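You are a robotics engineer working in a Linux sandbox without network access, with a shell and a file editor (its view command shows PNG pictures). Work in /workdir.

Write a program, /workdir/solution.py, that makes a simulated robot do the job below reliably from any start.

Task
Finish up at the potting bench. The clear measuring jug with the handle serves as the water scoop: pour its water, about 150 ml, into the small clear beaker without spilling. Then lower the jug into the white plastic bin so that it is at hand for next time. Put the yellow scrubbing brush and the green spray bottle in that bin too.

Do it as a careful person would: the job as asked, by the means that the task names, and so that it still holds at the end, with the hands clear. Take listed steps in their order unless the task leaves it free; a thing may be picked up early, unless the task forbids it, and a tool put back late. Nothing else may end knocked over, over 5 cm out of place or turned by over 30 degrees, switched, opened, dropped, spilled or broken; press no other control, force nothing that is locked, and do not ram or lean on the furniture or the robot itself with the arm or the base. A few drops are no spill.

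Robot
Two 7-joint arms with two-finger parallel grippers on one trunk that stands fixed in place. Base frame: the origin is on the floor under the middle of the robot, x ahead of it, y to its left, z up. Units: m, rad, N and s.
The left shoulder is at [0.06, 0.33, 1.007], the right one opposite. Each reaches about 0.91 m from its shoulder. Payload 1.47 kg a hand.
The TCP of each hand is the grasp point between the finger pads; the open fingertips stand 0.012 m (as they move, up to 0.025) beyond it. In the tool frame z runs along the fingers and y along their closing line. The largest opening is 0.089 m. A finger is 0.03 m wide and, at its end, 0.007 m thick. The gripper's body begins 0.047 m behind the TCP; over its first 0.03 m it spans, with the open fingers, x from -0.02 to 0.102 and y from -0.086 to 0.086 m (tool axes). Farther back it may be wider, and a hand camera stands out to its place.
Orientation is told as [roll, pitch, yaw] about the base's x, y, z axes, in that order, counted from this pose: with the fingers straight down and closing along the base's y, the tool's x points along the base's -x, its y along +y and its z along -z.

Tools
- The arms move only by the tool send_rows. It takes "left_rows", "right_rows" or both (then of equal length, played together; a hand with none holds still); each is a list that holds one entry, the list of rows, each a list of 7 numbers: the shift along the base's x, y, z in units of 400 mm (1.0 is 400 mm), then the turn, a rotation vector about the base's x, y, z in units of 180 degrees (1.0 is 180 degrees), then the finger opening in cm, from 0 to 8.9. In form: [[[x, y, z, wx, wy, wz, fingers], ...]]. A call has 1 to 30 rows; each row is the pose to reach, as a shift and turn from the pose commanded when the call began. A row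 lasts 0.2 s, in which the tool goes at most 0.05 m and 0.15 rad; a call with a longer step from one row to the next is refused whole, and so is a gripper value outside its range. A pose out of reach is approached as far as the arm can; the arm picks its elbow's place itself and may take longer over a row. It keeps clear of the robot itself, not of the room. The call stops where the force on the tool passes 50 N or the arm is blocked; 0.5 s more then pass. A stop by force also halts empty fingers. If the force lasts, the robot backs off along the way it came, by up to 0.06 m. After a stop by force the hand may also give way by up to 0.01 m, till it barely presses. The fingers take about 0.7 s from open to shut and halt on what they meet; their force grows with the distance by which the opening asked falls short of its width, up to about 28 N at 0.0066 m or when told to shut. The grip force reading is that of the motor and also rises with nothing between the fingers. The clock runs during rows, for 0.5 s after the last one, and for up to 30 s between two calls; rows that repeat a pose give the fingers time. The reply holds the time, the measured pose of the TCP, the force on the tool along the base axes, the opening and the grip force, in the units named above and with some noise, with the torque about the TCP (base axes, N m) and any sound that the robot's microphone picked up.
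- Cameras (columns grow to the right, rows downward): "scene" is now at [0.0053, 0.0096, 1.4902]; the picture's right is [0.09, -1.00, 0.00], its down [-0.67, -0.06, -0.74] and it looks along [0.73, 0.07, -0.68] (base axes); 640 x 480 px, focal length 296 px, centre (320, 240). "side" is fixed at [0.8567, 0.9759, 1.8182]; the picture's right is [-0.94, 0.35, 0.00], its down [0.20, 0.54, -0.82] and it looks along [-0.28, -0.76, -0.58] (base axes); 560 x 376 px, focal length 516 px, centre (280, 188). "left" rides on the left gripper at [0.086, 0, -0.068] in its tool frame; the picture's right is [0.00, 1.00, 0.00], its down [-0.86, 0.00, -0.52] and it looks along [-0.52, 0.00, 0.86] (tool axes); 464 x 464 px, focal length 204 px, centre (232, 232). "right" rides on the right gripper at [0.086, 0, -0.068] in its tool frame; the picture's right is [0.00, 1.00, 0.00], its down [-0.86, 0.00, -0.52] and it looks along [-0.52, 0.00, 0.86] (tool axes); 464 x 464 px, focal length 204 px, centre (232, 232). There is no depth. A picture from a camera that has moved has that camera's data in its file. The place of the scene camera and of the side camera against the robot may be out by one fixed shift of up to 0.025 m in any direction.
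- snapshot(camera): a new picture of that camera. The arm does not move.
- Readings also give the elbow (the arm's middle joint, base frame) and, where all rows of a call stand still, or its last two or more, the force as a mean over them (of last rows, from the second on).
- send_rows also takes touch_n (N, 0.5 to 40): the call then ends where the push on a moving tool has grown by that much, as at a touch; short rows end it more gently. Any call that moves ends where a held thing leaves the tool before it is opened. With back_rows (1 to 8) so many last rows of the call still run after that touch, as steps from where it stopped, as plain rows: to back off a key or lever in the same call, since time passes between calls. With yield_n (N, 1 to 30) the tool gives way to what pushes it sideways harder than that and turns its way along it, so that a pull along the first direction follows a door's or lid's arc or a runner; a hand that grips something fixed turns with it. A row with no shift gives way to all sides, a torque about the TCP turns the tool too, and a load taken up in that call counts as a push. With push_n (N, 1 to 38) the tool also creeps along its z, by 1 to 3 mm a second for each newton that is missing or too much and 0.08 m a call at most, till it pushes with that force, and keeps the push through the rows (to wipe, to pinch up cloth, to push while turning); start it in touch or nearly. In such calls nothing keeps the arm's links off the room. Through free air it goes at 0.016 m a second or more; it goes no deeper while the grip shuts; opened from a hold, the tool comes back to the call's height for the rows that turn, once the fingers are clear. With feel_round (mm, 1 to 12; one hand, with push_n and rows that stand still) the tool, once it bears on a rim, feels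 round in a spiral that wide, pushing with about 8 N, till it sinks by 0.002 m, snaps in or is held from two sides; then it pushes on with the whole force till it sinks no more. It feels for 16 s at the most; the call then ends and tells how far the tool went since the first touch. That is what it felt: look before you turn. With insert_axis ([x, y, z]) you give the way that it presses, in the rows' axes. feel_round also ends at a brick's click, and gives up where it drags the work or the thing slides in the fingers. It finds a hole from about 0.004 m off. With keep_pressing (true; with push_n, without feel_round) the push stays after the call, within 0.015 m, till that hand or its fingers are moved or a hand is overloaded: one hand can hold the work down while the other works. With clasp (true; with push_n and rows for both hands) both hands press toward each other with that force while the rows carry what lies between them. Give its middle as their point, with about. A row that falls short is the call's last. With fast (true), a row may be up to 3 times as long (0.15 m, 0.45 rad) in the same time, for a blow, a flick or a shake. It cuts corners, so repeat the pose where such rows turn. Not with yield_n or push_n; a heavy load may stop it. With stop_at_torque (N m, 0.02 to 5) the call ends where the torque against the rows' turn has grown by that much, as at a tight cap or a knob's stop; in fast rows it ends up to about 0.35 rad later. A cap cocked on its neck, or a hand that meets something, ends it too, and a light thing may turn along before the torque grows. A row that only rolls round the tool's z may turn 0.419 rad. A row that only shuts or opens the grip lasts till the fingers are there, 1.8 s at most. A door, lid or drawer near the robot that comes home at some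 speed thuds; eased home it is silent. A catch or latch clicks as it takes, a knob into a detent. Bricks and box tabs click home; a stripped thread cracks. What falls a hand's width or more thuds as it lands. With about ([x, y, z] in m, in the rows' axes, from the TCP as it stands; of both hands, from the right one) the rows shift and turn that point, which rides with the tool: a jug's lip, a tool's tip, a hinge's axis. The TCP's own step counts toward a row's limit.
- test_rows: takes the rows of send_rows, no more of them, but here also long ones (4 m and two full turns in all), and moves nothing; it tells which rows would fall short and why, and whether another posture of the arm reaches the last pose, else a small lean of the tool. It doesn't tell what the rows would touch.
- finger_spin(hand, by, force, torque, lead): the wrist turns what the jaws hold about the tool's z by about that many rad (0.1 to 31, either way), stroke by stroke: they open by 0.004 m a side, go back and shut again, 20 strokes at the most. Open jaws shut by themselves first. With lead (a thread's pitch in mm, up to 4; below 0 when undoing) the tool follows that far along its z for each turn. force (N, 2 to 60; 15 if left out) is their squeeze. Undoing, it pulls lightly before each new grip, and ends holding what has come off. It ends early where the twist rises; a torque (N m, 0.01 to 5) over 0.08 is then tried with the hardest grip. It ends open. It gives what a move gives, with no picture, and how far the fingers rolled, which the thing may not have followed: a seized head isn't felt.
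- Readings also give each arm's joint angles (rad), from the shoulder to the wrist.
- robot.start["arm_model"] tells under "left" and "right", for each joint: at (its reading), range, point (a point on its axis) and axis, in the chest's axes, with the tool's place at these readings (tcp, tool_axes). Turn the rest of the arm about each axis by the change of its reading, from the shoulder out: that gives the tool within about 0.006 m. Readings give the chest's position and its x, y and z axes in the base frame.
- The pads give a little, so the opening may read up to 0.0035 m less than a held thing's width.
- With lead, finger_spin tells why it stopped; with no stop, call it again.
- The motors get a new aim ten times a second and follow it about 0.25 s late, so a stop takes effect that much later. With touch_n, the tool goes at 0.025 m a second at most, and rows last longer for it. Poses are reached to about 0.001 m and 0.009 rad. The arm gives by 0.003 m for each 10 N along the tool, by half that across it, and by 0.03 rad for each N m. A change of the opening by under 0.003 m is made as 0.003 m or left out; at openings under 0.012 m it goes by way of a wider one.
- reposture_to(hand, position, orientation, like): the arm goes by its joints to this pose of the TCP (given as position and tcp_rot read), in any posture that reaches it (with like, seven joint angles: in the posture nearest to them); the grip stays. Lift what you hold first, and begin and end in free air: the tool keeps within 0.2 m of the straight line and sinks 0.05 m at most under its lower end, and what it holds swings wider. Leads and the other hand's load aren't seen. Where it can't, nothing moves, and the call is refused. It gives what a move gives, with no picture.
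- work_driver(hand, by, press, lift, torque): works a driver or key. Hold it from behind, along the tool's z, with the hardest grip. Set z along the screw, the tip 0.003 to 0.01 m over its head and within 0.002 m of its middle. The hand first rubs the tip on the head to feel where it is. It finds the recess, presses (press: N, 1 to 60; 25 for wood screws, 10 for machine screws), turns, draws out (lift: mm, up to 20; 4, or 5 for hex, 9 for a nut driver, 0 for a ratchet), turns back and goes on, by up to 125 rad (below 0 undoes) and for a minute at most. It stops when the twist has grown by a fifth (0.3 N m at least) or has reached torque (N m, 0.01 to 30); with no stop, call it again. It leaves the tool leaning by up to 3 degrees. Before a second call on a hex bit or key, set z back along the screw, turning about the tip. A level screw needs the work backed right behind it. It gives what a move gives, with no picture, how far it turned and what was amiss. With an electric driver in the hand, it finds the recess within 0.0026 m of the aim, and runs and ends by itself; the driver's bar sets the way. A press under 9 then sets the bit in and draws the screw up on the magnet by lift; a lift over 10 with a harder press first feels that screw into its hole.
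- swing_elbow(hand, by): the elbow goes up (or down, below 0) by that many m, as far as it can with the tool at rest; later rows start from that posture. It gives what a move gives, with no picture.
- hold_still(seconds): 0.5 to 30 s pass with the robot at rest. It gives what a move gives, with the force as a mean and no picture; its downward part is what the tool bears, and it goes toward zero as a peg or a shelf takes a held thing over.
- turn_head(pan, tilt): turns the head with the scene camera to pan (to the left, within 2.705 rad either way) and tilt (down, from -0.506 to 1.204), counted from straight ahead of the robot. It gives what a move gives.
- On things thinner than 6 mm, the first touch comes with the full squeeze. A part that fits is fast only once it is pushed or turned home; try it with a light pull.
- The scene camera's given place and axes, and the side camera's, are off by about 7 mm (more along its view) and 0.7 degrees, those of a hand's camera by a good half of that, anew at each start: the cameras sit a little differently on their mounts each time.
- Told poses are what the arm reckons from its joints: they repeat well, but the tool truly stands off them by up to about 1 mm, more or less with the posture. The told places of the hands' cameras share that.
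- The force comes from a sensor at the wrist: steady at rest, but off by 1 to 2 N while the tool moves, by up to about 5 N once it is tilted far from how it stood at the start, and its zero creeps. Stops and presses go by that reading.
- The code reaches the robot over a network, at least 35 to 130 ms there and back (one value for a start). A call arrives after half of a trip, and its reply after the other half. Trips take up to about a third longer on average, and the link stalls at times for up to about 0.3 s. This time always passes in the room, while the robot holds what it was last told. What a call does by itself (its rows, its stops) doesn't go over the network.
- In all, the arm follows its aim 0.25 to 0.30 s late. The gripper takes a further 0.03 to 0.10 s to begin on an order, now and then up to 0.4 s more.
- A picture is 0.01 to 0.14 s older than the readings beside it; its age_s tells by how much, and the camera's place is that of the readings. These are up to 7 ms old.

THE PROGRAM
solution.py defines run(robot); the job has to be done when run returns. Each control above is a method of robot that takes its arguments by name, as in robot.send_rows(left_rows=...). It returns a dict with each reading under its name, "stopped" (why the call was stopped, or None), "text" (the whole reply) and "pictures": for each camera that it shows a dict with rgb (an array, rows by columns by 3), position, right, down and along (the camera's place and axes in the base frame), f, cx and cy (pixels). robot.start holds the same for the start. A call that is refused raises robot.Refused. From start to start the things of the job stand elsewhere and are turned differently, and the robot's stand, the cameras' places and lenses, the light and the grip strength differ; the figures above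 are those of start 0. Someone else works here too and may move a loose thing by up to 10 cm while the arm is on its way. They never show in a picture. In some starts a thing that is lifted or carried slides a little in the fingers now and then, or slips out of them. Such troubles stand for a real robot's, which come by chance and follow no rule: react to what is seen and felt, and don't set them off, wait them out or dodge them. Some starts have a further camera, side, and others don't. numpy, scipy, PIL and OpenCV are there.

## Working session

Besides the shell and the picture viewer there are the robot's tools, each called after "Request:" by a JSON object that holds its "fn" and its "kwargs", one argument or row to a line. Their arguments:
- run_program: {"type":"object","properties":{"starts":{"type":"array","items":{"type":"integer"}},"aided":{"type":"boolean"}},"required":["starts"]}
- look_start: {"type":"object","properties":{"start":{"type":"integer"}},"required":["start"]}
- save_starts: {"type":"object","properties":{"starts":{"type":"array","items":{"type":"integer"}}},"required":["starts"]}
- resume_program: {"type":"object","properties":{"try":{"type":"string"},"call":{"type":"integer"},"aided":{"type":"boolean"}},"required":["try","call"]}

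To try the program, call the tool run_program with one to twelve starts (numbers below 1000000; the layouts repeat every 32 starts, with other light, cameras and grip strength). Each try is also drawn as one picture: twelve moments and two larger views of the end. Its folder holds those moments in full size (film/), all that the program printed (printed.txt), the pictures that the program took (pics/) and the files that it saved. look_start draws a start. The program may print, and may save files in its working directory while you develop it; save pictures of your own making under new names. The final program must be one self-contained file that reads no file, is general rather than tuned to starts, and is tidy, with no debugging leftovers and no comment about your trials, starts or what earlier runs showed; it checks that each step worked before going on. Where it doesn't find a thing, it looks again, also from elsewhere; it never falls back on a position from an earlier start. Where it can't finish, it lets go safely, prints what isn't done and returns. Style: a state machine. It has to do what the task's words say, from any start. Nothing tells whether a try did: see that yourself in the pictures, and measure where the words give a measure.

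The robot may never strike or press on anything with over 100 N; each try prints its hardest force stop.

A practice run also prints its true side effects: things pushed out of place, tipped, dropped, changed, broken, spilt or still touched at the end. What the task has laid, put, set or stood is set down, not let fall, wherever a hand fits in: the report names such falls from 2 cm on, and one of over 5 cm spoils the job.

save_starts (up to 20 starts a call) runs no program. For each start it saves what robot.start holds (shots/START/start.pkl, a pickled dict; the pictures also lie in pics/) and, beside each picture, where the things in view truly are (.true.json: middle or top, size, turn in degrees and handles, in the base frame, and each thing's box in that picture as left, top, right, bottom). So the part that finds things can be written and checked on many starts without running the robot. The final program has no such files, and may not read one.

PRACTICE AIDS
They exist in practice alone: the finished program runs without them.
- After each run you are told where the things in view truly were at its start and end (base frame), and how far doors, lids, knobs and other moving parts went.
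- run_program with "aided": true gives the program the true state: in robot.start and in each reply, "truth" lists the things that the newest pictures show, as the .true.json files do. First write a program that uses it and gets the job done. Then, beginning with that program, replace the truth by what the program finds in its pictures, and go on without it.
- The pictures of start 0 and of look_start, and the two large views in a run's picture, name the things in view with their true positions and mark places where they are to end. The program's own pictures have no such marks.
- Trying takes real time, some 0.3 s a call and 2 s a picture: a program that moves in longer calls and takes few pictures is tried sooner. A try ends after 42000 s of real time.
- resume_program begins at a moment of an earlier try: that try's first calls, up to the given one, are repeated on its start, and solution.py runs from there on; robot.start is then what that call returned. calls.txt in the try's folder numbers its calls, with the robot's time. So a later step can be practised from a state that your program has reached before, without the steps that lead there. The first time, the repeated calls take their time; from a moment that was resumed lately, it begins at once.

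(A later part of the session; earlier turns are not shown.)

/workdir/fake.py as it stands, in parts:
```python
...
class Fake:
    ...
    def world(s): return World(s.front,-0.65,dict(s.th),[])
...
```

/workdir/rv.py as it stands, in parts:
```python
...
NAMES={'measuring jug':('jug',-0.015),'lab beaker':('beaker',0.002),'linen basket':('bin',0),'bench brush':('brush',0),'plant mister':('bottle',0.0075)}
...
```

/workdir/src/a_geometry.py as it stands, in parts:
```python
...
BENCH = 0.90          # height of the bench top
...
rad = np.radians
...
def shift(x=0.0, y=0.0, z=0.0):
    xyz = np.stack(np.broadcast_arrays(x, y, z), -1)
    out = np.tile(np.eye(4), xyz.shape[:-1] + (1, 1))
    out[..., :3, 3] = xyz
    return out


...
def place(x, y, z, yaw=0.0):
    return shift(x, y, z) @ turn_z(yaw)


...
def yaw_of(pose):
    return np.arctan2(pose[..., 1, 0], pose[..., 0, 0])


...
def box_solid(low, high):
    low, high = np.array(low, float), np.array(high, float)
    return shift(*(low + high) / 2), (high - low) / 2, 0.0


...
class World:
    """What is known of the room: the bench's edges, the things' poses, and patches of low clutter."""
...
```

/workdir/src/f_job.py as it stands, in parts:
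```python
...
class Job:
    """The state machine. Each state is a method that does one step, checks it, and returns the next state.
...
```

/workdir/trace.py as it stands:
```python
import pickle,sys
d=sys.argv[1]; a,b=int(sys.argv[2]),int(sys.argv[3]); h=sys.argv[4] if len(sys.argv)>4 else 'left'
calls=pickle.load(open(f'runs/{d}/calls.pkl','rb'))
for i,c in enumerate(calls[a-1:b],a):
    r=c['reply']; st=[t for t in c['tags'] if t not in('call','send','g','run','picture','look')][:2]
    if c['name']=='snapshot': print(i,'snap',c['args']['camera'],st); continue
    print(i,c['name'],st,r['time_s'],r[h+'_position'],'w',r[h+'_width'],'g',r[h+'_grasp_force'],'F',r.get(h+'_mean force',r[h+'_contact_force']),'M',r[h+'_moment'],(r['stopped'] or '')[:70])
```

```bash
cd /workdir && export OMP_NUM_THREADS=1 && python3 trace.py 016_start21 92 160 right | cut -c1-170; python3 trace.py 016_start15 110 145 left | cut -c1-170
```

```text
92 reposture_to ['swing', 'swing_to'] 182.7 [0.3306, -0.2994, 1.29] w 0.0556 g 0.0 F [0.6, 0.2, 0.2] M [0.03, 0.11, -0.05] 
93 send_rows ['set_fingers', 'approach'] 183.4 [0.3305, -0.2994, 1.29] w 0.0556 g 0.0 F [0.59, 0.19, 0.17] M [0.02, 0.11, -0.05] 
94 hold_still ['set_fingers', 'approach'] 184.5 [0.3305, -0.2994, 1.29] w 0.0556 g 0.0 F [0.57, 0.17, 0.15] M [0.03, 0.1, -0.04] 
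95 reposture_to ['swing', 'swing_to'] 186.6 [0.4462, -0.1713, 1.0815] w 0.0556 g 0.1 F [-0.2, 0.6, 0.3] M [-0.07, 0.01, -0.09] 
96 snap right ['approach', '<module>']
97 send_rows ['follow', 'approach'] 188.3 [0.4622, -0.1426, 1.023] w 0.0556 g 0.0 F [0.1, 0.0, 0.1] M [0.0, 0.06, -0.02] 
98 snap right ['approach', '<module>']
99 send_rows ['follow', 'take'] 191.9 [0.4783, -0.1155, 0.9692] w 0.0556 g 0.1 F [-0.2, -0.1, -0.1] M [0.04, 0.01, -0.04] 
100 hold_still ['load', 'take'] 193.4 [0.4783, -0.1155, 0.9691] w 0.0556 g 0.2 F [-0.03, -0.09, 0.24] M [0.02, 0.04, -0.02] 
101 send_rows ['set_fingers', 'take'] 194.6 [0.4782, -0.1153, 0.9691] w 0.0255 g 27.7 F [0.14, -0.17, 0.33] M [-0.06, 0.09, 0.01] 
102 hold_still ['set_fingers', 'take'] 195.7 [0.4782, -0.1153, 0.9691] w 0.0255 g 28.0 F [0.17, -0.2, 0.34] M [0.03, 0.05, -0.01] 
103 snap right ['check_hold', 'take']
104 send_rows ['follow', 'take'] 197.2 [0.4784, -0.1153, 0.9953] w 0.026 g 12.9 F [0.8, 0.3, 0.1] M [0.04, 0.06, 0.02] 
105 hold_still ['load', 'take'] 198.8 [0.4782, -0.1156, 0.9953] w 0.026 g 27.4 F [0.62, 0.16, 1.76] M [0.08, 0.06, 0.0] 
106 snap right ['check_hold', 'take']
107 hold_still ['load', 'lower_until_borne'] 200.6 [0.4781, -0.1156, 0.9953] w 0.026 g 28.2 F [0.53, 0.08, 2.66] M [0.2, -0.11, 0.01] 
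108 send_rows ['lower_until_borne', 'set_down'] 201.8 [0.4779, -0.1157, 0.9953] w 0.026 g 28.1 F [0.3, 0.1, 1.0] M [0.05, 0.07, -0.01] stopped in row 3 (right hand): the 
109 send_rows ['lower_until_borne', 'set_down'] 202.6 [0.478, -0.1157, 0.9953] w 0.026 g 27.5 F [0.6, 0.4, 2.3] M [0.05, 0.1, 0.03] 
110 hold_still ['load', 'lower_until_borne'] 204.1 [0.4779, -0.1157, 0.9953] w 0.026 g 27.6 F [0.37, 0.33, 2.57] M [0.11, 0.05, -0.01] 
111 send_rows ['lower_until_borne', 'set_down'] 205.2 [0.478, -0.1159, 0.9956] w 0.026 g 27.7 F [0.4, 0.1, 0.9] M [0.08, 0.09, -0.02] stopped in row 3 (right hand): the f
112 send_rows ['lower_until_borne', 'set_down'] 206.0 [0.4788, -0.1157, 0.9954] w 0.026 g 27.7 F [-0.5, -0.2, 3.1] M [-0.05, 0.29, 0.01] 
113 hold_still ['load', 'lower_until_borne'] 207.6 [0.4787, -0.1157, 0.9954] w 0.026 g 28.0 F [0.24, 0.13, 2.81] M [0.12, 0.06, 0.02] 
114 send_rows ['lower_until_borne', 'set_down'] 208.7 [0.4786, -0.1158, 0.9954] w 0.026 g 27.9 F [0.0, -0.3, 1.2] M [0.02, 0.18, 0.0] stopped in row 3 (right hand): the f
115 send_rows ['lower_until_borne', 'set_down'] 209.5 [0.4786, -0.1157, 0.9954] w 0.026 g 28.3 F [0.5, 0.2, 2.5] M [0.07, 0.11, 0.04] 
116 hold_still ['load', 'lower_until_borne'] 211.1 [0.4786, -0.1158, 0.9954] w 0.026 g 28.3 F [0.26, 0.23, 2.68] M [0.12, 0.03, 0.04] 
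117 send_rows ['lower_until_borne', 'set_down'] 212.2 [0.4784, -0.1159, 0.9954] w 0.026 g 28.2 F [0.5, -0.1, 1.1] M [0.07, 0.12, 0.0] stopped in row 3 (right hand): the f
118 send_rows ['lower_until_borne', 'set_down'] 213.0 [0.4784, -0.1158, 0.9954] w 0.026 g 28.0 F [0.2, -0.1, 2.2] M [0.03, 0.16, 0.01] 
119 hold_still ['load', 'lower_until_borne'] 214.5 [0.4784, -0.1159, 0.9954] w 0.026 g 27.9 F [0.18, 0.28, 2.72] M [-0.03, 0.28, -0.01] 
120 send_rows ['lower_until_borne', 'set_down'] 215.6 [0.4781, -0.1162, 0.9954] w 0.026 g 27.6 F [0.6, 0.2, 0.7] M [0.19, 0.0, -0.02] stopped in row 3 (right hand): the f
121 send_rows ['lower_until_borne', 'set_down'] 216.4 [0.4782, -0.1162, 0.9954] w 0.026 g 27.7 F [-0.2, -0.1, 2.5] M [0.05, 0.17, -0.05] 
122 hold_still ['load', 'lower_until_borne'] 217.9 [0.4781, -0.1162, 0.9954] w 0.026 g 27.4 F [0.22, 0.26, 2.71] M [-0.05, 0.24, -0.02] 
123 send_rows ['lower_until_borne', 'set_down'] 218.9 [0.4786, -0.1162, 0.9954] w 0.026 g 27.6 F [0.3, 0.0, 2.0] M [0.05, 0.14, -0.01] stopped in row 2 (right hand): the 
124 send_rows ['lower_until_borne', 'set_down'] 219.7 [0.4786, -0.1162, 0.9954] w 0.026 g 28.3 F [-0.1, -0.2, 3.1] M [0.04, 0.14, -0.01] 
125 hold_still ['load', 'lower_until_borne'] 221.2 [0.4785, -0.1162, 0.9954] w 0.026 g 27.7 F [0.2, 0.19, 3.16] M [-0.06, 0.28, -0.02] 
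126 send_rows ['lower_until_borne', 'set_down'] 222.4 [0.4783, -0.1163, 0.9954] w 0.026 g 27.8 F [0.1, -0.3, 1.2] M [0.09, 0.06, -0.02] stopped in row 3 (right hand): the
127 send_rows ['lower_until_borne', 'set_down'] 223.2 [0.4784, -0.1163, 0.9954] w 0.026 g 27.5 F [0.4, 0.5, 2.7] M [0.06, 0.04, 0.02] 
128 hold_still ['load', 'lower_until_borne'] 224.7 [0.4783, -0.1163, 0.9954] w 0.026 g 28.2 F [0.05, 0.31, 3.03] M [0.03, 0.18, -0.06] 
129 send_rows ['lower_until_borne', 'set_down'] 225.8 [0.4781, -0.1165, 0.9954] w 0.026 g 27.6 F [0.7, 0.4, 1.1] M [0.13, -0.07, -0.02] stopped in row 3 (right hand): the
130 send_rows ['lower_until_borne', 'set_down'] 226.6 [0.4782, -0.1164, 0.9954] w 0.026 g 28.1 F [0.3, -0.1, 2.8] M [-0.11, 0.24, -0.01] 
131 hold_still ['load', 'lower_until_borne'] 228.2 [0.4781, -0.1164, 0.9954] w 0.026 g 27.9 F [0.16, 0.28, 3.05] M [0.04, 0.09, -0.04] 
132 send_rows ['lower_until_borne', 'set_down'] 229.3 [0.478, -0.1166, 0.9954] w 0.026 g 27.5 F [0.1, 0.0, 1.4] M [0.02, 0.11, -0.04] stopped in row 3 (right hand): the f
133 send_rows ['lower_until_borne', 'set_down'] 230.1 [0.4789, -0.1161, 0.9953] w 0.026 g 28.5 F [-0.9, 0.2, 3.1] M [-0.12, 0.15, -0.08] 
134 hold_still ['load', 'lower_until_borne'] 231.8 [0.4788, -0.1161, 0.9952] w 0.026 g 28.2 F [0.0, 0.38, 3.01] M [0.03, 0.15, -0.07] 
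135 send_rows ['lower_until_borne', 'set_down'] 232.9 [0.4786, -0.1162, 0.9952] w 0.026 g 28.2 F [0.3, 0.3, 0.9] M [0.11, -0.04, -0.07] stopped in row 3 (right hand): the
136 send_rows ['lower_until_borne', 'set_down'] 233.7 [0.4787, -0.1161, 0.9952] w 0.026 g 28.0 F [-0.3, 0.1, 2.6] M [0.09, 0.09, -0.06] 
137 hold_still ['load', 'lower_until_borne'] 235.2 [0.4786, -0.1162, 0.9952] w 0.026 g 27.9 F [0.06, 0.44, 2.9] M [0.01, 0.04, 0.0] 
138 send_rows ['lower_until_borne', 'set_down'] 236.4 [0.4784, -0.1163, 0.9952] w 0.026 g 27.8 F [-0.3, -0.1, 1.2] M [-0.04, 0.12, -0.05] stopped in row 3 (right hand): t
139 send_rows ['lower_until_borne', 'set_down'] 237.2 [0.4785, -0.1163, 0.9952] w 0.026 g 28.2 F [-0.3, 0.1, 2.4] M [0.0, 0.16, -0.06] 
140 hold_still ['load', 'lower_until_borne'] 238.7 [0.4785, -0.1163, 0.9952] w 0.026 g 27.7 F [0.1, 0.54, 2.88] M [0.06, 0.0, 0.0] 
141 send_rows ['lower_until_borne', 'set_down'] 239.8 [0.4782, -0.1168, 0.9952] w 0.026 g 28.3 F [0.3, 0.1, 0.6] M [0.07, 0.05, -0.03] stopped in row 3 (right hand): the 
142 send_rows ['lower_until_borne', 'set_down'] 240.6 [0.4791, -0.1163, 0.9951] w 0.026 g 27.5 F [-0.8, 0.4, 3.4] M [-0.1, 0.21, -0.02] 
143 hold_still ['load', 'lower_until_borne'] 242.1 [0.4792, -0.1165, 0.9951] w 0.026 g 27.5 F [0.23, 0.66, 2.85] M [0.17, 0.01, -0.02] 
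144 hold_still ['recover', '<module>'] 243.7 [0.4792, -0.1166, 0.995] w 0.026 g 27.9 F [0.45, 0.55, 3.05] M [0.05, 0.03, 0.05] 
145 snap right ['check_hold', 'look_all_round']
146 snap left ['look_all_round', 'recover']
147 snap scene ['look_all_round', 'recover']
148 send_rows ['follow', 'bring'] 247.2 [0.4778, -0.1149, 1.0235] w 0.026 g 27.6 F [0.2, 0.3, -1.4] M [0.01, 0.04, -0.03] 
149 snap right ['check_hold', 'look_all_round']
150 snap left ['look_all_round', 'bring']
151 snap scene ['look_all_round', 'bring']
152 send_rows ['follow', 'bring'] 249.1 [0.4782, -0.1158, 1.0131] w 0.026 g 28.3 F [0.1, 0.3, -1.2] M [-0.01, 0.05, -0.04] 
153 hold_still ['load', 'lower_until_borne'] 250.7 [0.4782, -0.1158, 1.0134] w 0.026 g 27.8 F [0.07, 0.39, -1.15] M [-0.02, 0.05, -0.04] 
154 send_rows ['lower_until_borne', 'set_down'] 253.7 [0.479, -0.1157, 0.9952] w 0.026 g 28.1 F [0.2, 0.4, 0.1] M [-0.1, 0.04, -0.03] stopped in row 13 (right hand): the 
155 send_rows ['lower_until_borne', 'set_down'] 254.5 [0.4791, -0.1155, 0.9952] w 0.026 g 28.1 F [0.1, 1.0, 1.7] M [0.13, -0.1, 0.0] 
156 hold_still ['load', 'lower_until_borne'] 256.1 [0.4791, -0.1157, 0.9952] w 0.026 g 27.6 F [0.18, 0.95, 2.54] M [0.01, 0.04, -0.03] 
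157 send_rows ['set_fingers', 'open_and_leave'] 257.3 [0.4791, -0.1156, 0.9942] w 0.0559 g 0.1 F [0.31, 0.56, 0.73] M [-0.05, 0.09, -0.01] 
158 hold_still ['set_fingers', 'open_and_leave'] 258.3 [0.4791, -0.1156, 0.9942] w 0.0559 g 0.1 F [0.39, 0.47, 0.21] M [-0.04, 0.07, -0.02] 
159 send_rows ['follow', 'draw_back'] 260.7 [0.4444, -0.1731, 1.1054] w 0.0559 g 0.0 F [0.3, 0.7, -0.1] M [-0.04, 0.05, -0.04] 
160 snap right ['set_down', '<module>']
110 hold_still ['set_fingers', 'approach'] 214.1 [0.3294, 0.2999, 1.2909] w 0.0556 g 0.1 F [0.74, 2.26, 0.31] M [-0.21, 0.09, -0.25] 
111 reposture_to ['swing', 'swing_to'] 217.0 [0.7457, 0.3475, 1.1796] w 0.0556 g 0.2 F [0.0, 1.3, -0.5] M [-0.06, -0.06, -0.16] 
112 snap left ['approach', '<module>']
113 send_rows ['follow', 'approach'] 218.9 [0.8012, 0.3525, 1.1408] w 0.0556 g 0.1 F [-0.5, 1.5, -0.3] M [-0.07, -0.07, -0.17] 
114 snap left ['approach', '<module>']
115 send_rows ['follow', 'take'] 222.7 [0.8499, 0.3587, 1.107] w 0.0556 g 0.1 F [-0.6, 1.4, -0.6] M [-0.06, -0.11, -0.18] 
116 hold_still ['load', 'take'] 224.3 [0.8497, 0.3589, 1.107] w 0.0556 g 0.1 F [-0.5, 1.32, -0.63] M [-0.06, -0.11, -0.16] 
117 send_rows ['set_fingers', 'take'] 225.6 [0.8497, 0.3589, 1.107] w 0.0239 g 27.5 F [-0.55, 1.43, -0.62] M [-0.1, -0.1, -0.17] 
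118 hold_still ['set_fingers', 'take'] 226.7 [0.8497, 0.3589, 1.107] w 0.0239 g 28.4 F [-0.6, 1.65, -0.63] M [-0.08, -0.08, -0.14] 
119 snap left ['check_hold', 'take']
120 send_rows ['follow', 'take'] 228.3 [0.8499, 0.3586, 1.1313] w 0.0239 g 28.3 F [-0.4, 1.3, -6.1] M [-0.08, -0.07, -0.17] 
121 hold_still ['load', 'take'] 230.0 [0.8498, 0.359, 1.1312] w 0.0239 g 27.8 F [-0.5, 1.44, -5.93] M [-0.07, -0.04, -0.18] 
122 snap left ['check_hold', 'take']
123 send_rows ['follow', 'bring'] 235.8 [0.8039, -0.0063, 1.2488] w 0.0239 g 27.6 F [0.7, 3.5, -6.6] M [-0.23, -0.05, -0.46] 
124 snap left ['check_hold', 'look_all_round']
125 snap right ['look_all_round', 'bring']
126 snap scene ['look_all_round', 'bring']
127 send_rows ['follow', 'bring'] 242.5 [0.8049, -0.0088, 1.1469] w 0.0239 g 28.3 F [0.8, 3.4, -6.6] M [-0.22, -0.08, -0.43] 
128 hold_still ['load', 'lower_until_borne'] 244.1 [0.8049, -0.0088, 1.1464] w 0.0239 g 28.0 F [0.84, 3.36, -6.61] M [-0.22, -0.07, -0.43] 
129 send_rows ['lower_until_borne', 'set_down'] 249.1 [0.8051, -0.009, 1.111] w 0.0239 g 27.4 F [0.6, 3.5, -4.1] M [-0.29, -0.12, -0.48] stopped in row 22 (left hand): th
130 send_rows ['lower_until_borne', 'set_down'] 249.9 [0.8051, -0.009, 1.111] w 0.0239 g 28.0 F [0.2, 3.6, -3.1] M [-0.27, -0.09, -0.46] 
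131 hold_still ['load', 'lower_until_borne'] 251.5 [0.805, -0.009, 1.111] w 0.0239 g 27.5 F [0.3, 3.6, -2.39] M [-0.27, -0.08, -0.49] 
132 send_rows ['set_fingers', 'open_and_leave'] 253.9 [0.8048, -0.0091, 1.1105] w 0.0556 g 0.0 F [0.55, 3.61, -1.1] M [-0.25, -0.1, -0.43] 
133 hold_still ['set_fingers', 'open_and_leave'] 255.1 [0.8047, -0.0091, 1.1104] w 0.0556 g 0.1 F [0.15, 3.58, -0.09] M [-0.24, -0.07, -0.46] 
134 send_rows ['follow', 'draw_back'] 257.7 [0.7104, 0.0413, 1.1821] w 0.0556 g 0.0 F [0.9, 3.2, -1.0] M [-0.22, -0.08, -0.43] 
135 snap left ['set_down', '<module>']
136 reposture_to ['swing', 'swing_to'] 261.1 [0.2995, 0.5793, 1.28] w 0.0556 g 0.1 F [1.0, 2.8, -0.1] M [-0.25, 0.09, -0.3] 
137 send_rows ['follow', 'go_to_lookout'] 264.0 [0.3307, 0.3017, 1.2906] w 0.0556 g 0.1 F [1.0, 2.1, 0.0] M [-0.2, 0.09, -0.22] 
138 send_rows ['follow', 'go_to_lookout'] 266.8 [0.3307, 0.3013, 1.2906] w 0.0556 g 0.0 F [0.8, 2.1, 0.5] M [-0.18, 0.15, -0.22] 
139 snap left ['survey', '<module>']
140 snap right ['survey', '<module>']
141 snap scene ['survey', '<module>']
142 reposture_to ['swing', 'swing_to'] 273.7 [0.2999, 0.5796, 1.2806] w 0.0556 g 0.0 F [1.0, 3.1, -0.1] M [-0.28, 0.09, -0.33] 
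143 send_rows ['set_fingers', 'approach'] 275.5 [0.2999, 0.5796, 1.2807] w 0.0556 g 0.0 F [1.04, 3.04, -0.14] M [-0.26, 0.08, -0.31] 
144 hold_still ['set_fingers', 'approach'] 276.6 [0.2999, 0.5796, 1.2807] w 0.0556 g 0.0 F [1.02, 3.05, -0.15] M [-0.29, 0.09, -0.34] 
145 reposture_to ['swing', 'swing_to'] 280.0 [0.2999, 0.5797, 1.2806] w 0.0556 g 0.0 F [1.3, 3.0, -0.4] M [-0.29, 0.08, -0.35] 
```

```bash
cd /workdir && cat fake.py sub.py && mkdir -p old/v4 && cp src/*.py old/v4/ && python3 trace.py 011_start38 92 106 left 2>&1 | cut -c1-150
```

```text
"""Offline stand-in: kinematics + perfect eyes + injected troubles. usage: fake.py TROUBLE_LEVEL seeds..."""
import sys, pickle, json, glob, time, traceback
exec(open('/workdir/solution.py').read().split('_run = run')[0])
NAMES={'measuring jug':('jug',-0.015),'lab beaker':('beaker',0.002),'linen basket':('bin',0),'bench brush':('brush',0),'plant mister':('bottle',0.0075)}
def load(s):
    st=pickle.load(open(f'/workdir/shots/{s}/start.pkl','rb')); th={}
    for f in glob.glob(f'/workdir/shots/{s}/pics/*.true.json'):
        for t in json.load(open(f))['things']:
            if t['name'] in NAMES:
                n,dx=NAMES[t['name']]; th[n]=place(t['centre'][0],t['centre'][1],BENCH,rad(t['yaw']))@shift(dx,0,0)
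    return st,th
FRONT=pickle.load(open('/workdir/v/front.pkl','rb'))
class Fake:
    class Refused(Exception): pass
    def __init__(s,seed,level):
        s.start,s.th=load(seed%32); s.front=FRONT[seed%32]; s.rng=np.random.default_rng(seed); s.level=level
        s.arms={h:Arm(s.start,h) for h in HANDS}; s.q={h:np.array(s.start[h+'_joint angles']) for h in HANDS}
        s.w={h:0.0888 for h in HANDS}; s.held=None; s.water=1.5; s.ev=[]; s.n=0; s.rows=0; s.pics=0; s.min_gap=(1,'')
        s.budget={'slide':3,'slip':1,'move':1}
    def tool(s,h): return s.arms[h].forward(s.q[h][None])[0][0]
    def world(s): return World(s.front,-0.65,dict(s.th),[])
    def floor(s,n): return BENCH+BIN_FLOOR*s.world().within_walls(n,s.th[n],0.01)
    def reply(s,stopped=None):
        r={'stopped':stopped,'time_s':0}; s.n+=1
        for h in HANDS:
            T=s.tool(h); f=0
            if s.held and s.held[1]==h:
                n=s.held[0]; f=-{'jug':1.7+s.water,'brush':1.5,'bottle':5}[n]+5000*max(0,s.floor(n)-SHAPES[n].lowest(s.th[n]))
            r.update({h+'_position':T[:3,3],h+'_tcp_rot':Rotation.from_matrix((T@invert(FINGERS_DOWN))[:3,:3]).as_euler('xyz'),h+'_joint angles':s.q[h].copy(),h+'_width':s.w[h],h+'_contact_force':[0,0,f]})
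        return r
    def turn_head(s,**k): return s.reply()
    def hold_still(s,**k): return s.reply()
    def snapshot(s,camera): s.pics+=1; return {'pictures':{camera:None},'stopped':None}
    def reposture_to(s,hand,position,orientation,like):
        if s.rng.random()<0.03*s.level: raise s.Refused('no way')
        s.q[hand]=np.array(like); return s.reply()
    def chance(s,kind,p):
        if s.budget[kind]>0 and s.rng.random()<p*s.level: s.budget[kind]-=1; return True
    def free(s,n,P):
        w=s.world(); pts=carry_points(P,SHAPES[n].points)
        return clearance(pts[None],0.0,w.obstacles(without=n))[0]>0.004 and pts[:,0].min()>s.front
    def drop(s,n):
        P=s.th[n]; c=carry_points(P,SHAPES[n].middle)[0]; lie=s.rng.random()<0.6 and not (n=='jug' and s.water>0)
        for k in range(500):
            Q=place(*(c[:2]+s.rng.normal(0,0.01+0.0005*k,2)),BENCH,s.rng.uniform(-3.14,3.14) if lie else yaw_of(P))
            if lie: Q=Q@SHAPES[n].lying()[s.rng.integers(2)]
            if s.free(n,Q) and (s.world().within_walls(n,Q) or not s.world().within_walls(n,Q,0.06)): break
        s.th[n]=Q; s.ev.append(f'SLIP {n}{" lying" if lie else ""}{" in bin" if s.world().in_bin(n) else ""}')
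    def send_rows(s,left_rows=None,right_rows=None,touch_n=None):
        h='left' if left_rows else 'right'; rows=np.array((left_rows or right_rows)[0]); T0=s.tool(h); arm=s.arms[h]
        assert 1<=len(rows)<=30; steps=np.diff(np.vstack([np.zeros(6),rows[:,:6]]),axis=0)
        if length(steps[:,:3]).max()*0.4>0.05 or length(steps[:,3:]).max()*np.pi>0.19: s.ev.append('LONG ROW'); raise s.Refused('long row')
        for row in rows:
            s.rows+=1; T=advance(T0,row[:3]*0.4,row[3:6]*np.pi)
            for _ in range(3): s.q[h]=np.clip(s.q[h]+np.clip(arm.correction(s.q[h][None],T[None])[0][0],-0.4,0.4),*np.array(s.start['arm_model'][h]['range']).T)
            T=s.tool(h); f=row[6]/100
            if s.held and s.held[1]==h:
                n,_,hold=s.held
                if f>s.w[h]:
                    s.held=None; s.w[h]=f; gap=SHAPES[n].lowest(s.th[n])-s.floor(n)
                    if gap>0.003: s.ev.append(f'FALL {n} {gap:.3f}')
                    P=s.th[n]
                    if not has_fallen(P): s.th[n]=place(P[0,3],P[1,3],s.floor(n),yaw_of(P))
                    continue
                s.th[n]=T@invert(hold); low=SHAPES[n].lowest(s.th[n])-s.floor(n)
                if n=='jug' and tilt_of(s.th[n])>rad(80) and s.water and not has_fallen(s.picked):
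                    s.water=0; off=length((carry_points(s.th[n],JUG_LIP[None])[0]-s.th['beaker'][:3,3])[:2])
                    if off>0.03: s.ev.append(f'SPILL {off:.3f}')
                if low>0.02 and s.chance('slide',0.004):
                    d=min(low,s.rng.choice([0.005,0.008,0.02])); s.held=(n,h,shift(*s.picked[2,:3]*d)@hold@turn_y(s.rng.normal(0,0.06 if n=='jug' else 0.02))); s.th[n]=T@invert(s.held[2]); s.ev.append(f'slide {n} {d:.3f}')
                if low>0.02 and tilt_of(s.th[n])<rad(25) and s.chance('slip',0.005):
                    s.held=None; s.w[h]=0; s.drop(n); return s.reply('the held thing left the tool')
                if touch_n and low<0: return s.reply('touch')
            else:
                s.w[h]=f
                if f==0:
                    for n,gs in (('jug',jug_grips()+pouring_grips()),('brush',brush_grips()),('bottle',bottle_grips())):
                        for g in gs:
                            if not s.held and not has_moved(s.th[n]@g.tool,T,0.008,0.1): s.held=(n,h,invert(s.th[n])@T); s.w[h]=g.width; s.picked=s.th[n]
            if s.chance('move',0.002):
                n=s.rng.choice(list(s.th)); w=s.world()
                if not (s.held and s.held[0]==n) and (n=='bin' or not w.in_bin(n)) and length(s.th[n][:3,3]-T[:3,3])>0.16 and not (n=='beaker' and tilt_of(s.th['jug'])>rad(50)):
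                    inside=[m for m in s.th if m!='bin' and w.in_bin(m)] if n=='bin' else []
                    for _ in range(30):
                        a=s.rng.uniform(0,6.3); D=shift(0.08*np.cos(a),0.08*np.sin(a))
                        pts=carry_points(D@s.th[n],SHAPES[n].points); o=w
                        for m in inside: o=o.without(m)
                        if clearance(pts[None],0.0,o.obstacles(without=n))[0]>0.02 and pts[:,0].min()>s.front and not(s.held and s.held[0] in inside):
                            for m in [n]+inside: s.th[m]=D@s.th[m]
                            s.ev.append(f'move {n}'); break
        return s.reply()
class Eyes:
    def __init__(s,body): s.body=body
    def look(s,*names): return [s.body.picture(n) for n in names or range(3)]
    def get_bearings(s,views): return replace(R.world(),clutter=[box_solid((R.front+0.15,0.5,0.9),(R.front+0.45,0.75,0.94))])
class Finder:
    def __init__(s,name,views,world,look=None): s.name=name
    def near(s,pose): return R.th[s.name]
    def around(s,pose): return R.th[s.name] if length((pose-R.th[s.name])[:2,3])<0.14 and has_fallen(pose)==has_fallen(R.th[s.name]) else None
    def anywhere(s,may_lie): return R.th[s.name]
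    def as_seen(s,tool,hold): return hold
    def slide(s,tool,seen): return invert(R.held[2])@seen if R.held and has_moved(seen,R.held[2],0.003,0.03) else np.eye(4)
import io, contextlib
for seed in map(int,sys.argv[2:]):
    R=Fake(seed,float(sys.argv[1])); t0=time.time(); out=io.StringIO(); job=Job(R); costs=[]
    def spar(name,ways,world,count=12,f=job.sparing):
        t=time.time(); r=f(name,ways,world,count)
        if count==12 and job.errand: costs.append(f'{r[1].cost[0]:.1f}/{r[0]:.0f}({time.time()-t:.0f}s)')
        return r
    job.sparing=spar
    with contextlib.redirect_stdout(out):
        try: job.run()
        except Exception: print('CRASH',traceback.format_exc())
    w=R.world(); ok=all(w.in_bin(n) for n in STOW_ORDER) and R.water==0
    lines=[l.replace('Trouble in ','')[:70] if 'Trouble' in l else l for l in out.getvalue().splitlines() if not l.startswith('Done')]
    print(seed,'OK' if ok else 'FAIL',list(job.grips_taken.values()),['lying '+n for n in STOW_ORDER if has_fallen(R.th[n])],R.ev,*costs,f'calls {R.n} rows {R.rows} pics {R.pics} {time.time()-t0:.0f}s',*lines[:14],sep=' ',flush=True)
def sub(p,*pairs):
    p='/workdir/'+p; s=open(p).read()
    for a,b in pairs:
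        if isinstance(a,tuple): a=s[s.index(a[0]):s.index(a[1],s.index(a[0]))]
        assert a in s,(p,a); s=s.replace(a,b)
    open(p,'w').write(s)
92 snap left ['look_at', 'approach']
93 send_rows ['follow', 'approach'] 181.2 [0.6684, 0.1473, 1.1572] w 0.0562 g 0.1 F [-0.4, 0.5, 0.3] M [-0.07, -0.02, -0.05] 
94 snap left ['look_at', 'approach']
95 send_rows ['follow', 'take'] 182.0 [0.6684, 0.1472, 1.1573] w 0.0562 g 0.0 F [-0.3, 0.3, 0.2] M [-0.04, -0.02, -0.03] 
96 send_rows ['follow', 'take'] 185.0 [0.6998, 0.1479, 1.1062] w 0.0562 g 0.0 F [-0.2, 0.3, 0.5] M [-0.05, 0.03, -0.03] 
97 hold_still ['load', 'take'] 186.6 [0.6999, 0.1478, 1.1067] w 0.0562 g 0.1 F [-0.18, 0.34, 0.28] M [-0.05, 0.03, -0.03] 
98 send_rows ['set_fingers', 'take'] 187.6 [0.6994, 0.1481, 1.1086] w 0.0242 g 28.0 F [-0.87, 0.66, 1.89] M [0.0, 0.01, -0.02] 
99 hold_still ['set_fingers', 'take'] 188.6 [0.6994, 0.1481, 1.1086] w 0.0242 g 28.0 F [-1.24, 0.8, 2.86] M [-0.04, 0.0, -0.05] 
100 snap left ['check_hold', 'take']
101 send_rows ['follow', 'take'] 190.1 [0.7, 0.1483, 1.1356] w 0.0242 g 27.8 F [-0.3, 0.0, -5.2] M [-0.03, 0.0, -0.01] 
102 hold_still ['load', 'take'] 191.6 [0.7, 0.1485, 1.1358] w 0.0242 g 27.8 F [-0.3, 0.18, -5.19] M [-0.02, 0.03, 0.0] 
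103 snap left ['check_hold', 'take']
104 send_rows ['follow', 'bring'] 193.6 [0.6876, 0.1091, 1.2293] w 0.0 g 20.5 F [-0.4, 0.2, 0.1] M [-0.04, -0.03, -0.02] stopped in row 7 (left hand):
105 snap left ['recover', '<module>']
106 snap scene ['recover', '<module>']
```

```bash
cd /workdir && export OMP_NUM_THREADS=1 && cat > bs.py <<'EOF'
"""bs.py MODE PART: how often the bottle can be stowed, over the layouts with other yaws (standing) or after falls."""
from pl import *
from collections import Counter
def load(s):
    st=pickle.load(open(f'/workdir/shots/{s}/start.pkl','rb')); th={}
    for f in glob.glob(f'/workdir/shots/{s}/pics/*.true.json'):
        for t in json.load(open(f))['things']:
            if t['name'] in NAMES:
                n,dx=NAMES[t['name']]; th[n]=place(t['centre'][0],t['centre'][1],BENCH,rad(t['yaw']))@shift(dx,0,0)
    return st,th
FRONT=pickle.load(open('/workdir/v/front.pkl','rb'))
def job_of(s):
    st,th=load(s)
    class R: start=st; Refused=RuntimeError
    job=Job(R()); f=FRONT[s]; job.world=World(f,-0.65,th,[box_solid((f+0.18,0.48,0.9),(f+0.4,0.75,0.94))]); return job
if __name__=='__main__':
  for s in range(32): 
    j=job_of(s); t=j.world.things
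    print(s,f'front {j.world.front:.2f}',*[f"{n[:3]} {t[n][0,3]:.2f},{t[n][1,3]:.2f},{np.degrees(yaw_of(t[n])):.0f}" for n in ('bottle','brush','bin','beaker')],sep=' | ')
EOF
python3 bs.py
```

```text
0 | front 0.34 | bot 0.66,0.32,-90 | bru 0.67,-0.31,8 | bin 0.77,-0.01,2 | bea 0.46,-0.09,174
1 | front 0.39 | bot 0.77,0.19,-126 | bru 0.61,-0.43,-10 | bin 0.75,-0.14,-94 | bea 0.47,-0.03,-121
2 | front 0.34 | bot 0.73,0.17,-152 | bru 0.45,-0.22,32 | bin 0.74,-0.13,-12 | bea 0.41,-0.00,-75
3 | front 0.29 | bot 0.70,0.17,-149 | bru 0.38,-0.36,66 | bin 0.63,-0.20,180 | bea 0.38,-0.13,-17
4 | front 0.39 | bot 0.80,0.37,50 | bru 0.47,-0.21,-80 | bin 0.76,-0.19,-89 | bea 0.44,-0.06,108
5 | front 0.29 | bot 0.84,-0.03,143 | bru 0.39,-0.41,-70 | bin 0.68,-0.42,-1 | bea 0.36,-0.06,23
6 | front 0.34 | bot 0.71,0.15,0 | bru 0.42,-0.25,118 | bin 0.72,-0.15,-8 | bea 0.45,-0.04,56
7 | front 0.38 | bot 0.91,0.28,173 | bru 0.59,-0.34,-179 | bin 0.75,-0.10,-90 | bea 0.45,-0.03,-152
8 | front 0.34 | bot 0.83,0.25,111 | bru 0.41,-0.18,136 | bin 0.75,-0.24,93 | bea 0.47,0.10,-86
9 | front 0.29 | bot 0.63,0.22,116 | bru 0.56,-0.42,174 | bin 0.66,-0.20,-93 | bea 0.38,-0.08,119
10 | front 0.34 | bot 0.76,0.19,139 | bru 0.43,-0.40,127 | bin 0.71,-0.24,-169 | bea 0.45,-0.09,-57
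11 | front 0.39 | bot 0.79,0.16,-86 | bru 0.46,-0.22,-154 | bin 0.78,-0.23,-165 | bea 0.49,0.05,-161
12 | front 0.34 | bot 0.66,0.23,-70 | bru 0.39,-0.26,-106 | bin 0.72,-0.29,64 | bea 0.41,-0.08,23
13 | front 0.34 | bot 0.61,0.17,-33 | bru 0.41,-0.33,-175 | bin 0.70,-0.07,92 | bea 0.38,0.05,80
14 | front 0.34 | bot 0.68,0.39,73 | bru 0.39,-0.24,106 | bin 0.72,-0.15,-164 | bea 0.42,0.07,29
15 | front 0.35 | bot 0.86,0.36,7 | bru 0.48,-0.44,33 | bin 0.74,-0.06,92 | bea 0.62,0.18,156
16 | front 0.34 | bot 0.71,0.29,-12 | bru 0.40,-0.28,94 | bin 0.73,-0.18,-75 | bea 0.41,-0.07,40
17 | front 0.34 | bot 0.60,0.26,-154 | bru 0.50,-0.25,81 | bin 0.71,-0.16,178 | bea 0.41,-0.09,139
18 | front 0.34 | bot 0.88,0.30,90 | bru 0.45,-0.39,146 | bin 0.74,-0.12,84 | bea 0.41,-0.20,178
19 | front 0.33 | bot 0.70,0.38,-44 | bru 0.45,-0.38,-32 | bin 0.71,0.06,175 | bea 0.48,0.17,56
20 | front 0.30 | bot 0.81,0.33,36 | bru 0.49,-0.42,82 | bin 0.63,-0.07,-169 | bea 0.34,0.01,-87
21 | front 0.39 | bot 0.85,0.34,-176 | bru 0.52,-0.32,87 | bin 0.77,-0.11,96 | bea 0.65,0.15,-118
22 | front 0.29 | bot 0.67,0.14,161 | bru 0.37,-0.49,-162 | bin 0.69,-0.27,-172 | bea 0.39,-0.10,-116
23 | front 0.24 | bot 0.76,0.24,-110 | bru 0.45,-0.32,52 | bin 0.65,-0.03,-91 | bea 0.35,-0.11,0
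24 | front 0.29 | bot 0.69,0.22,-152 | bru 0.40,-0.31,81 | bin 0.68,-0.14,6 | bea 0.33,-0.12,109
25 | front 0.33 | bot 0.80,0.35,-41 | bru 0.55,-0.36,120 | bin 0.70,-0.06,0 | bea 0.39,-0.09,-115
26 | front 0.33 | bot 0.66,0.10,-53 | bru 0.48,-0.20,131 | bin 0.78,-0.22,176 | bea 0.48,-0.02,-167
27 | front 0.34 | bot 0.58,0.26,-115 | bru 0.45,-0.21,-12 | bin 0.75,-0.23,-14 | bea 0.41,-0.03,151
28 | front 0.38 | bot 0.72,0.29,-154 | bru 0.49,-0.21,38 | bin 0.83,-0.18,-2 | bea 0.60,-0.06,-156
29 | front 0.35 | bot 0.75,0.36,175 | bru 0.56,-0.34,-29 | bin 0.70,-0.10,-90 | bea 0.43,-0.06,-151
30 | front 0.35 | bot 0.90,0.31,20 | bru 0.55,-0.41,-108 | bin 0.73,-0.10,-76 | bea 0.38,0.03,124
31 | front 0.34 | bot 0.86,0.15,-68 | bru 0.41,-0.20,-170 | bin 0.70,-0.10,-90 | bea 0.45,-0.04,46
```

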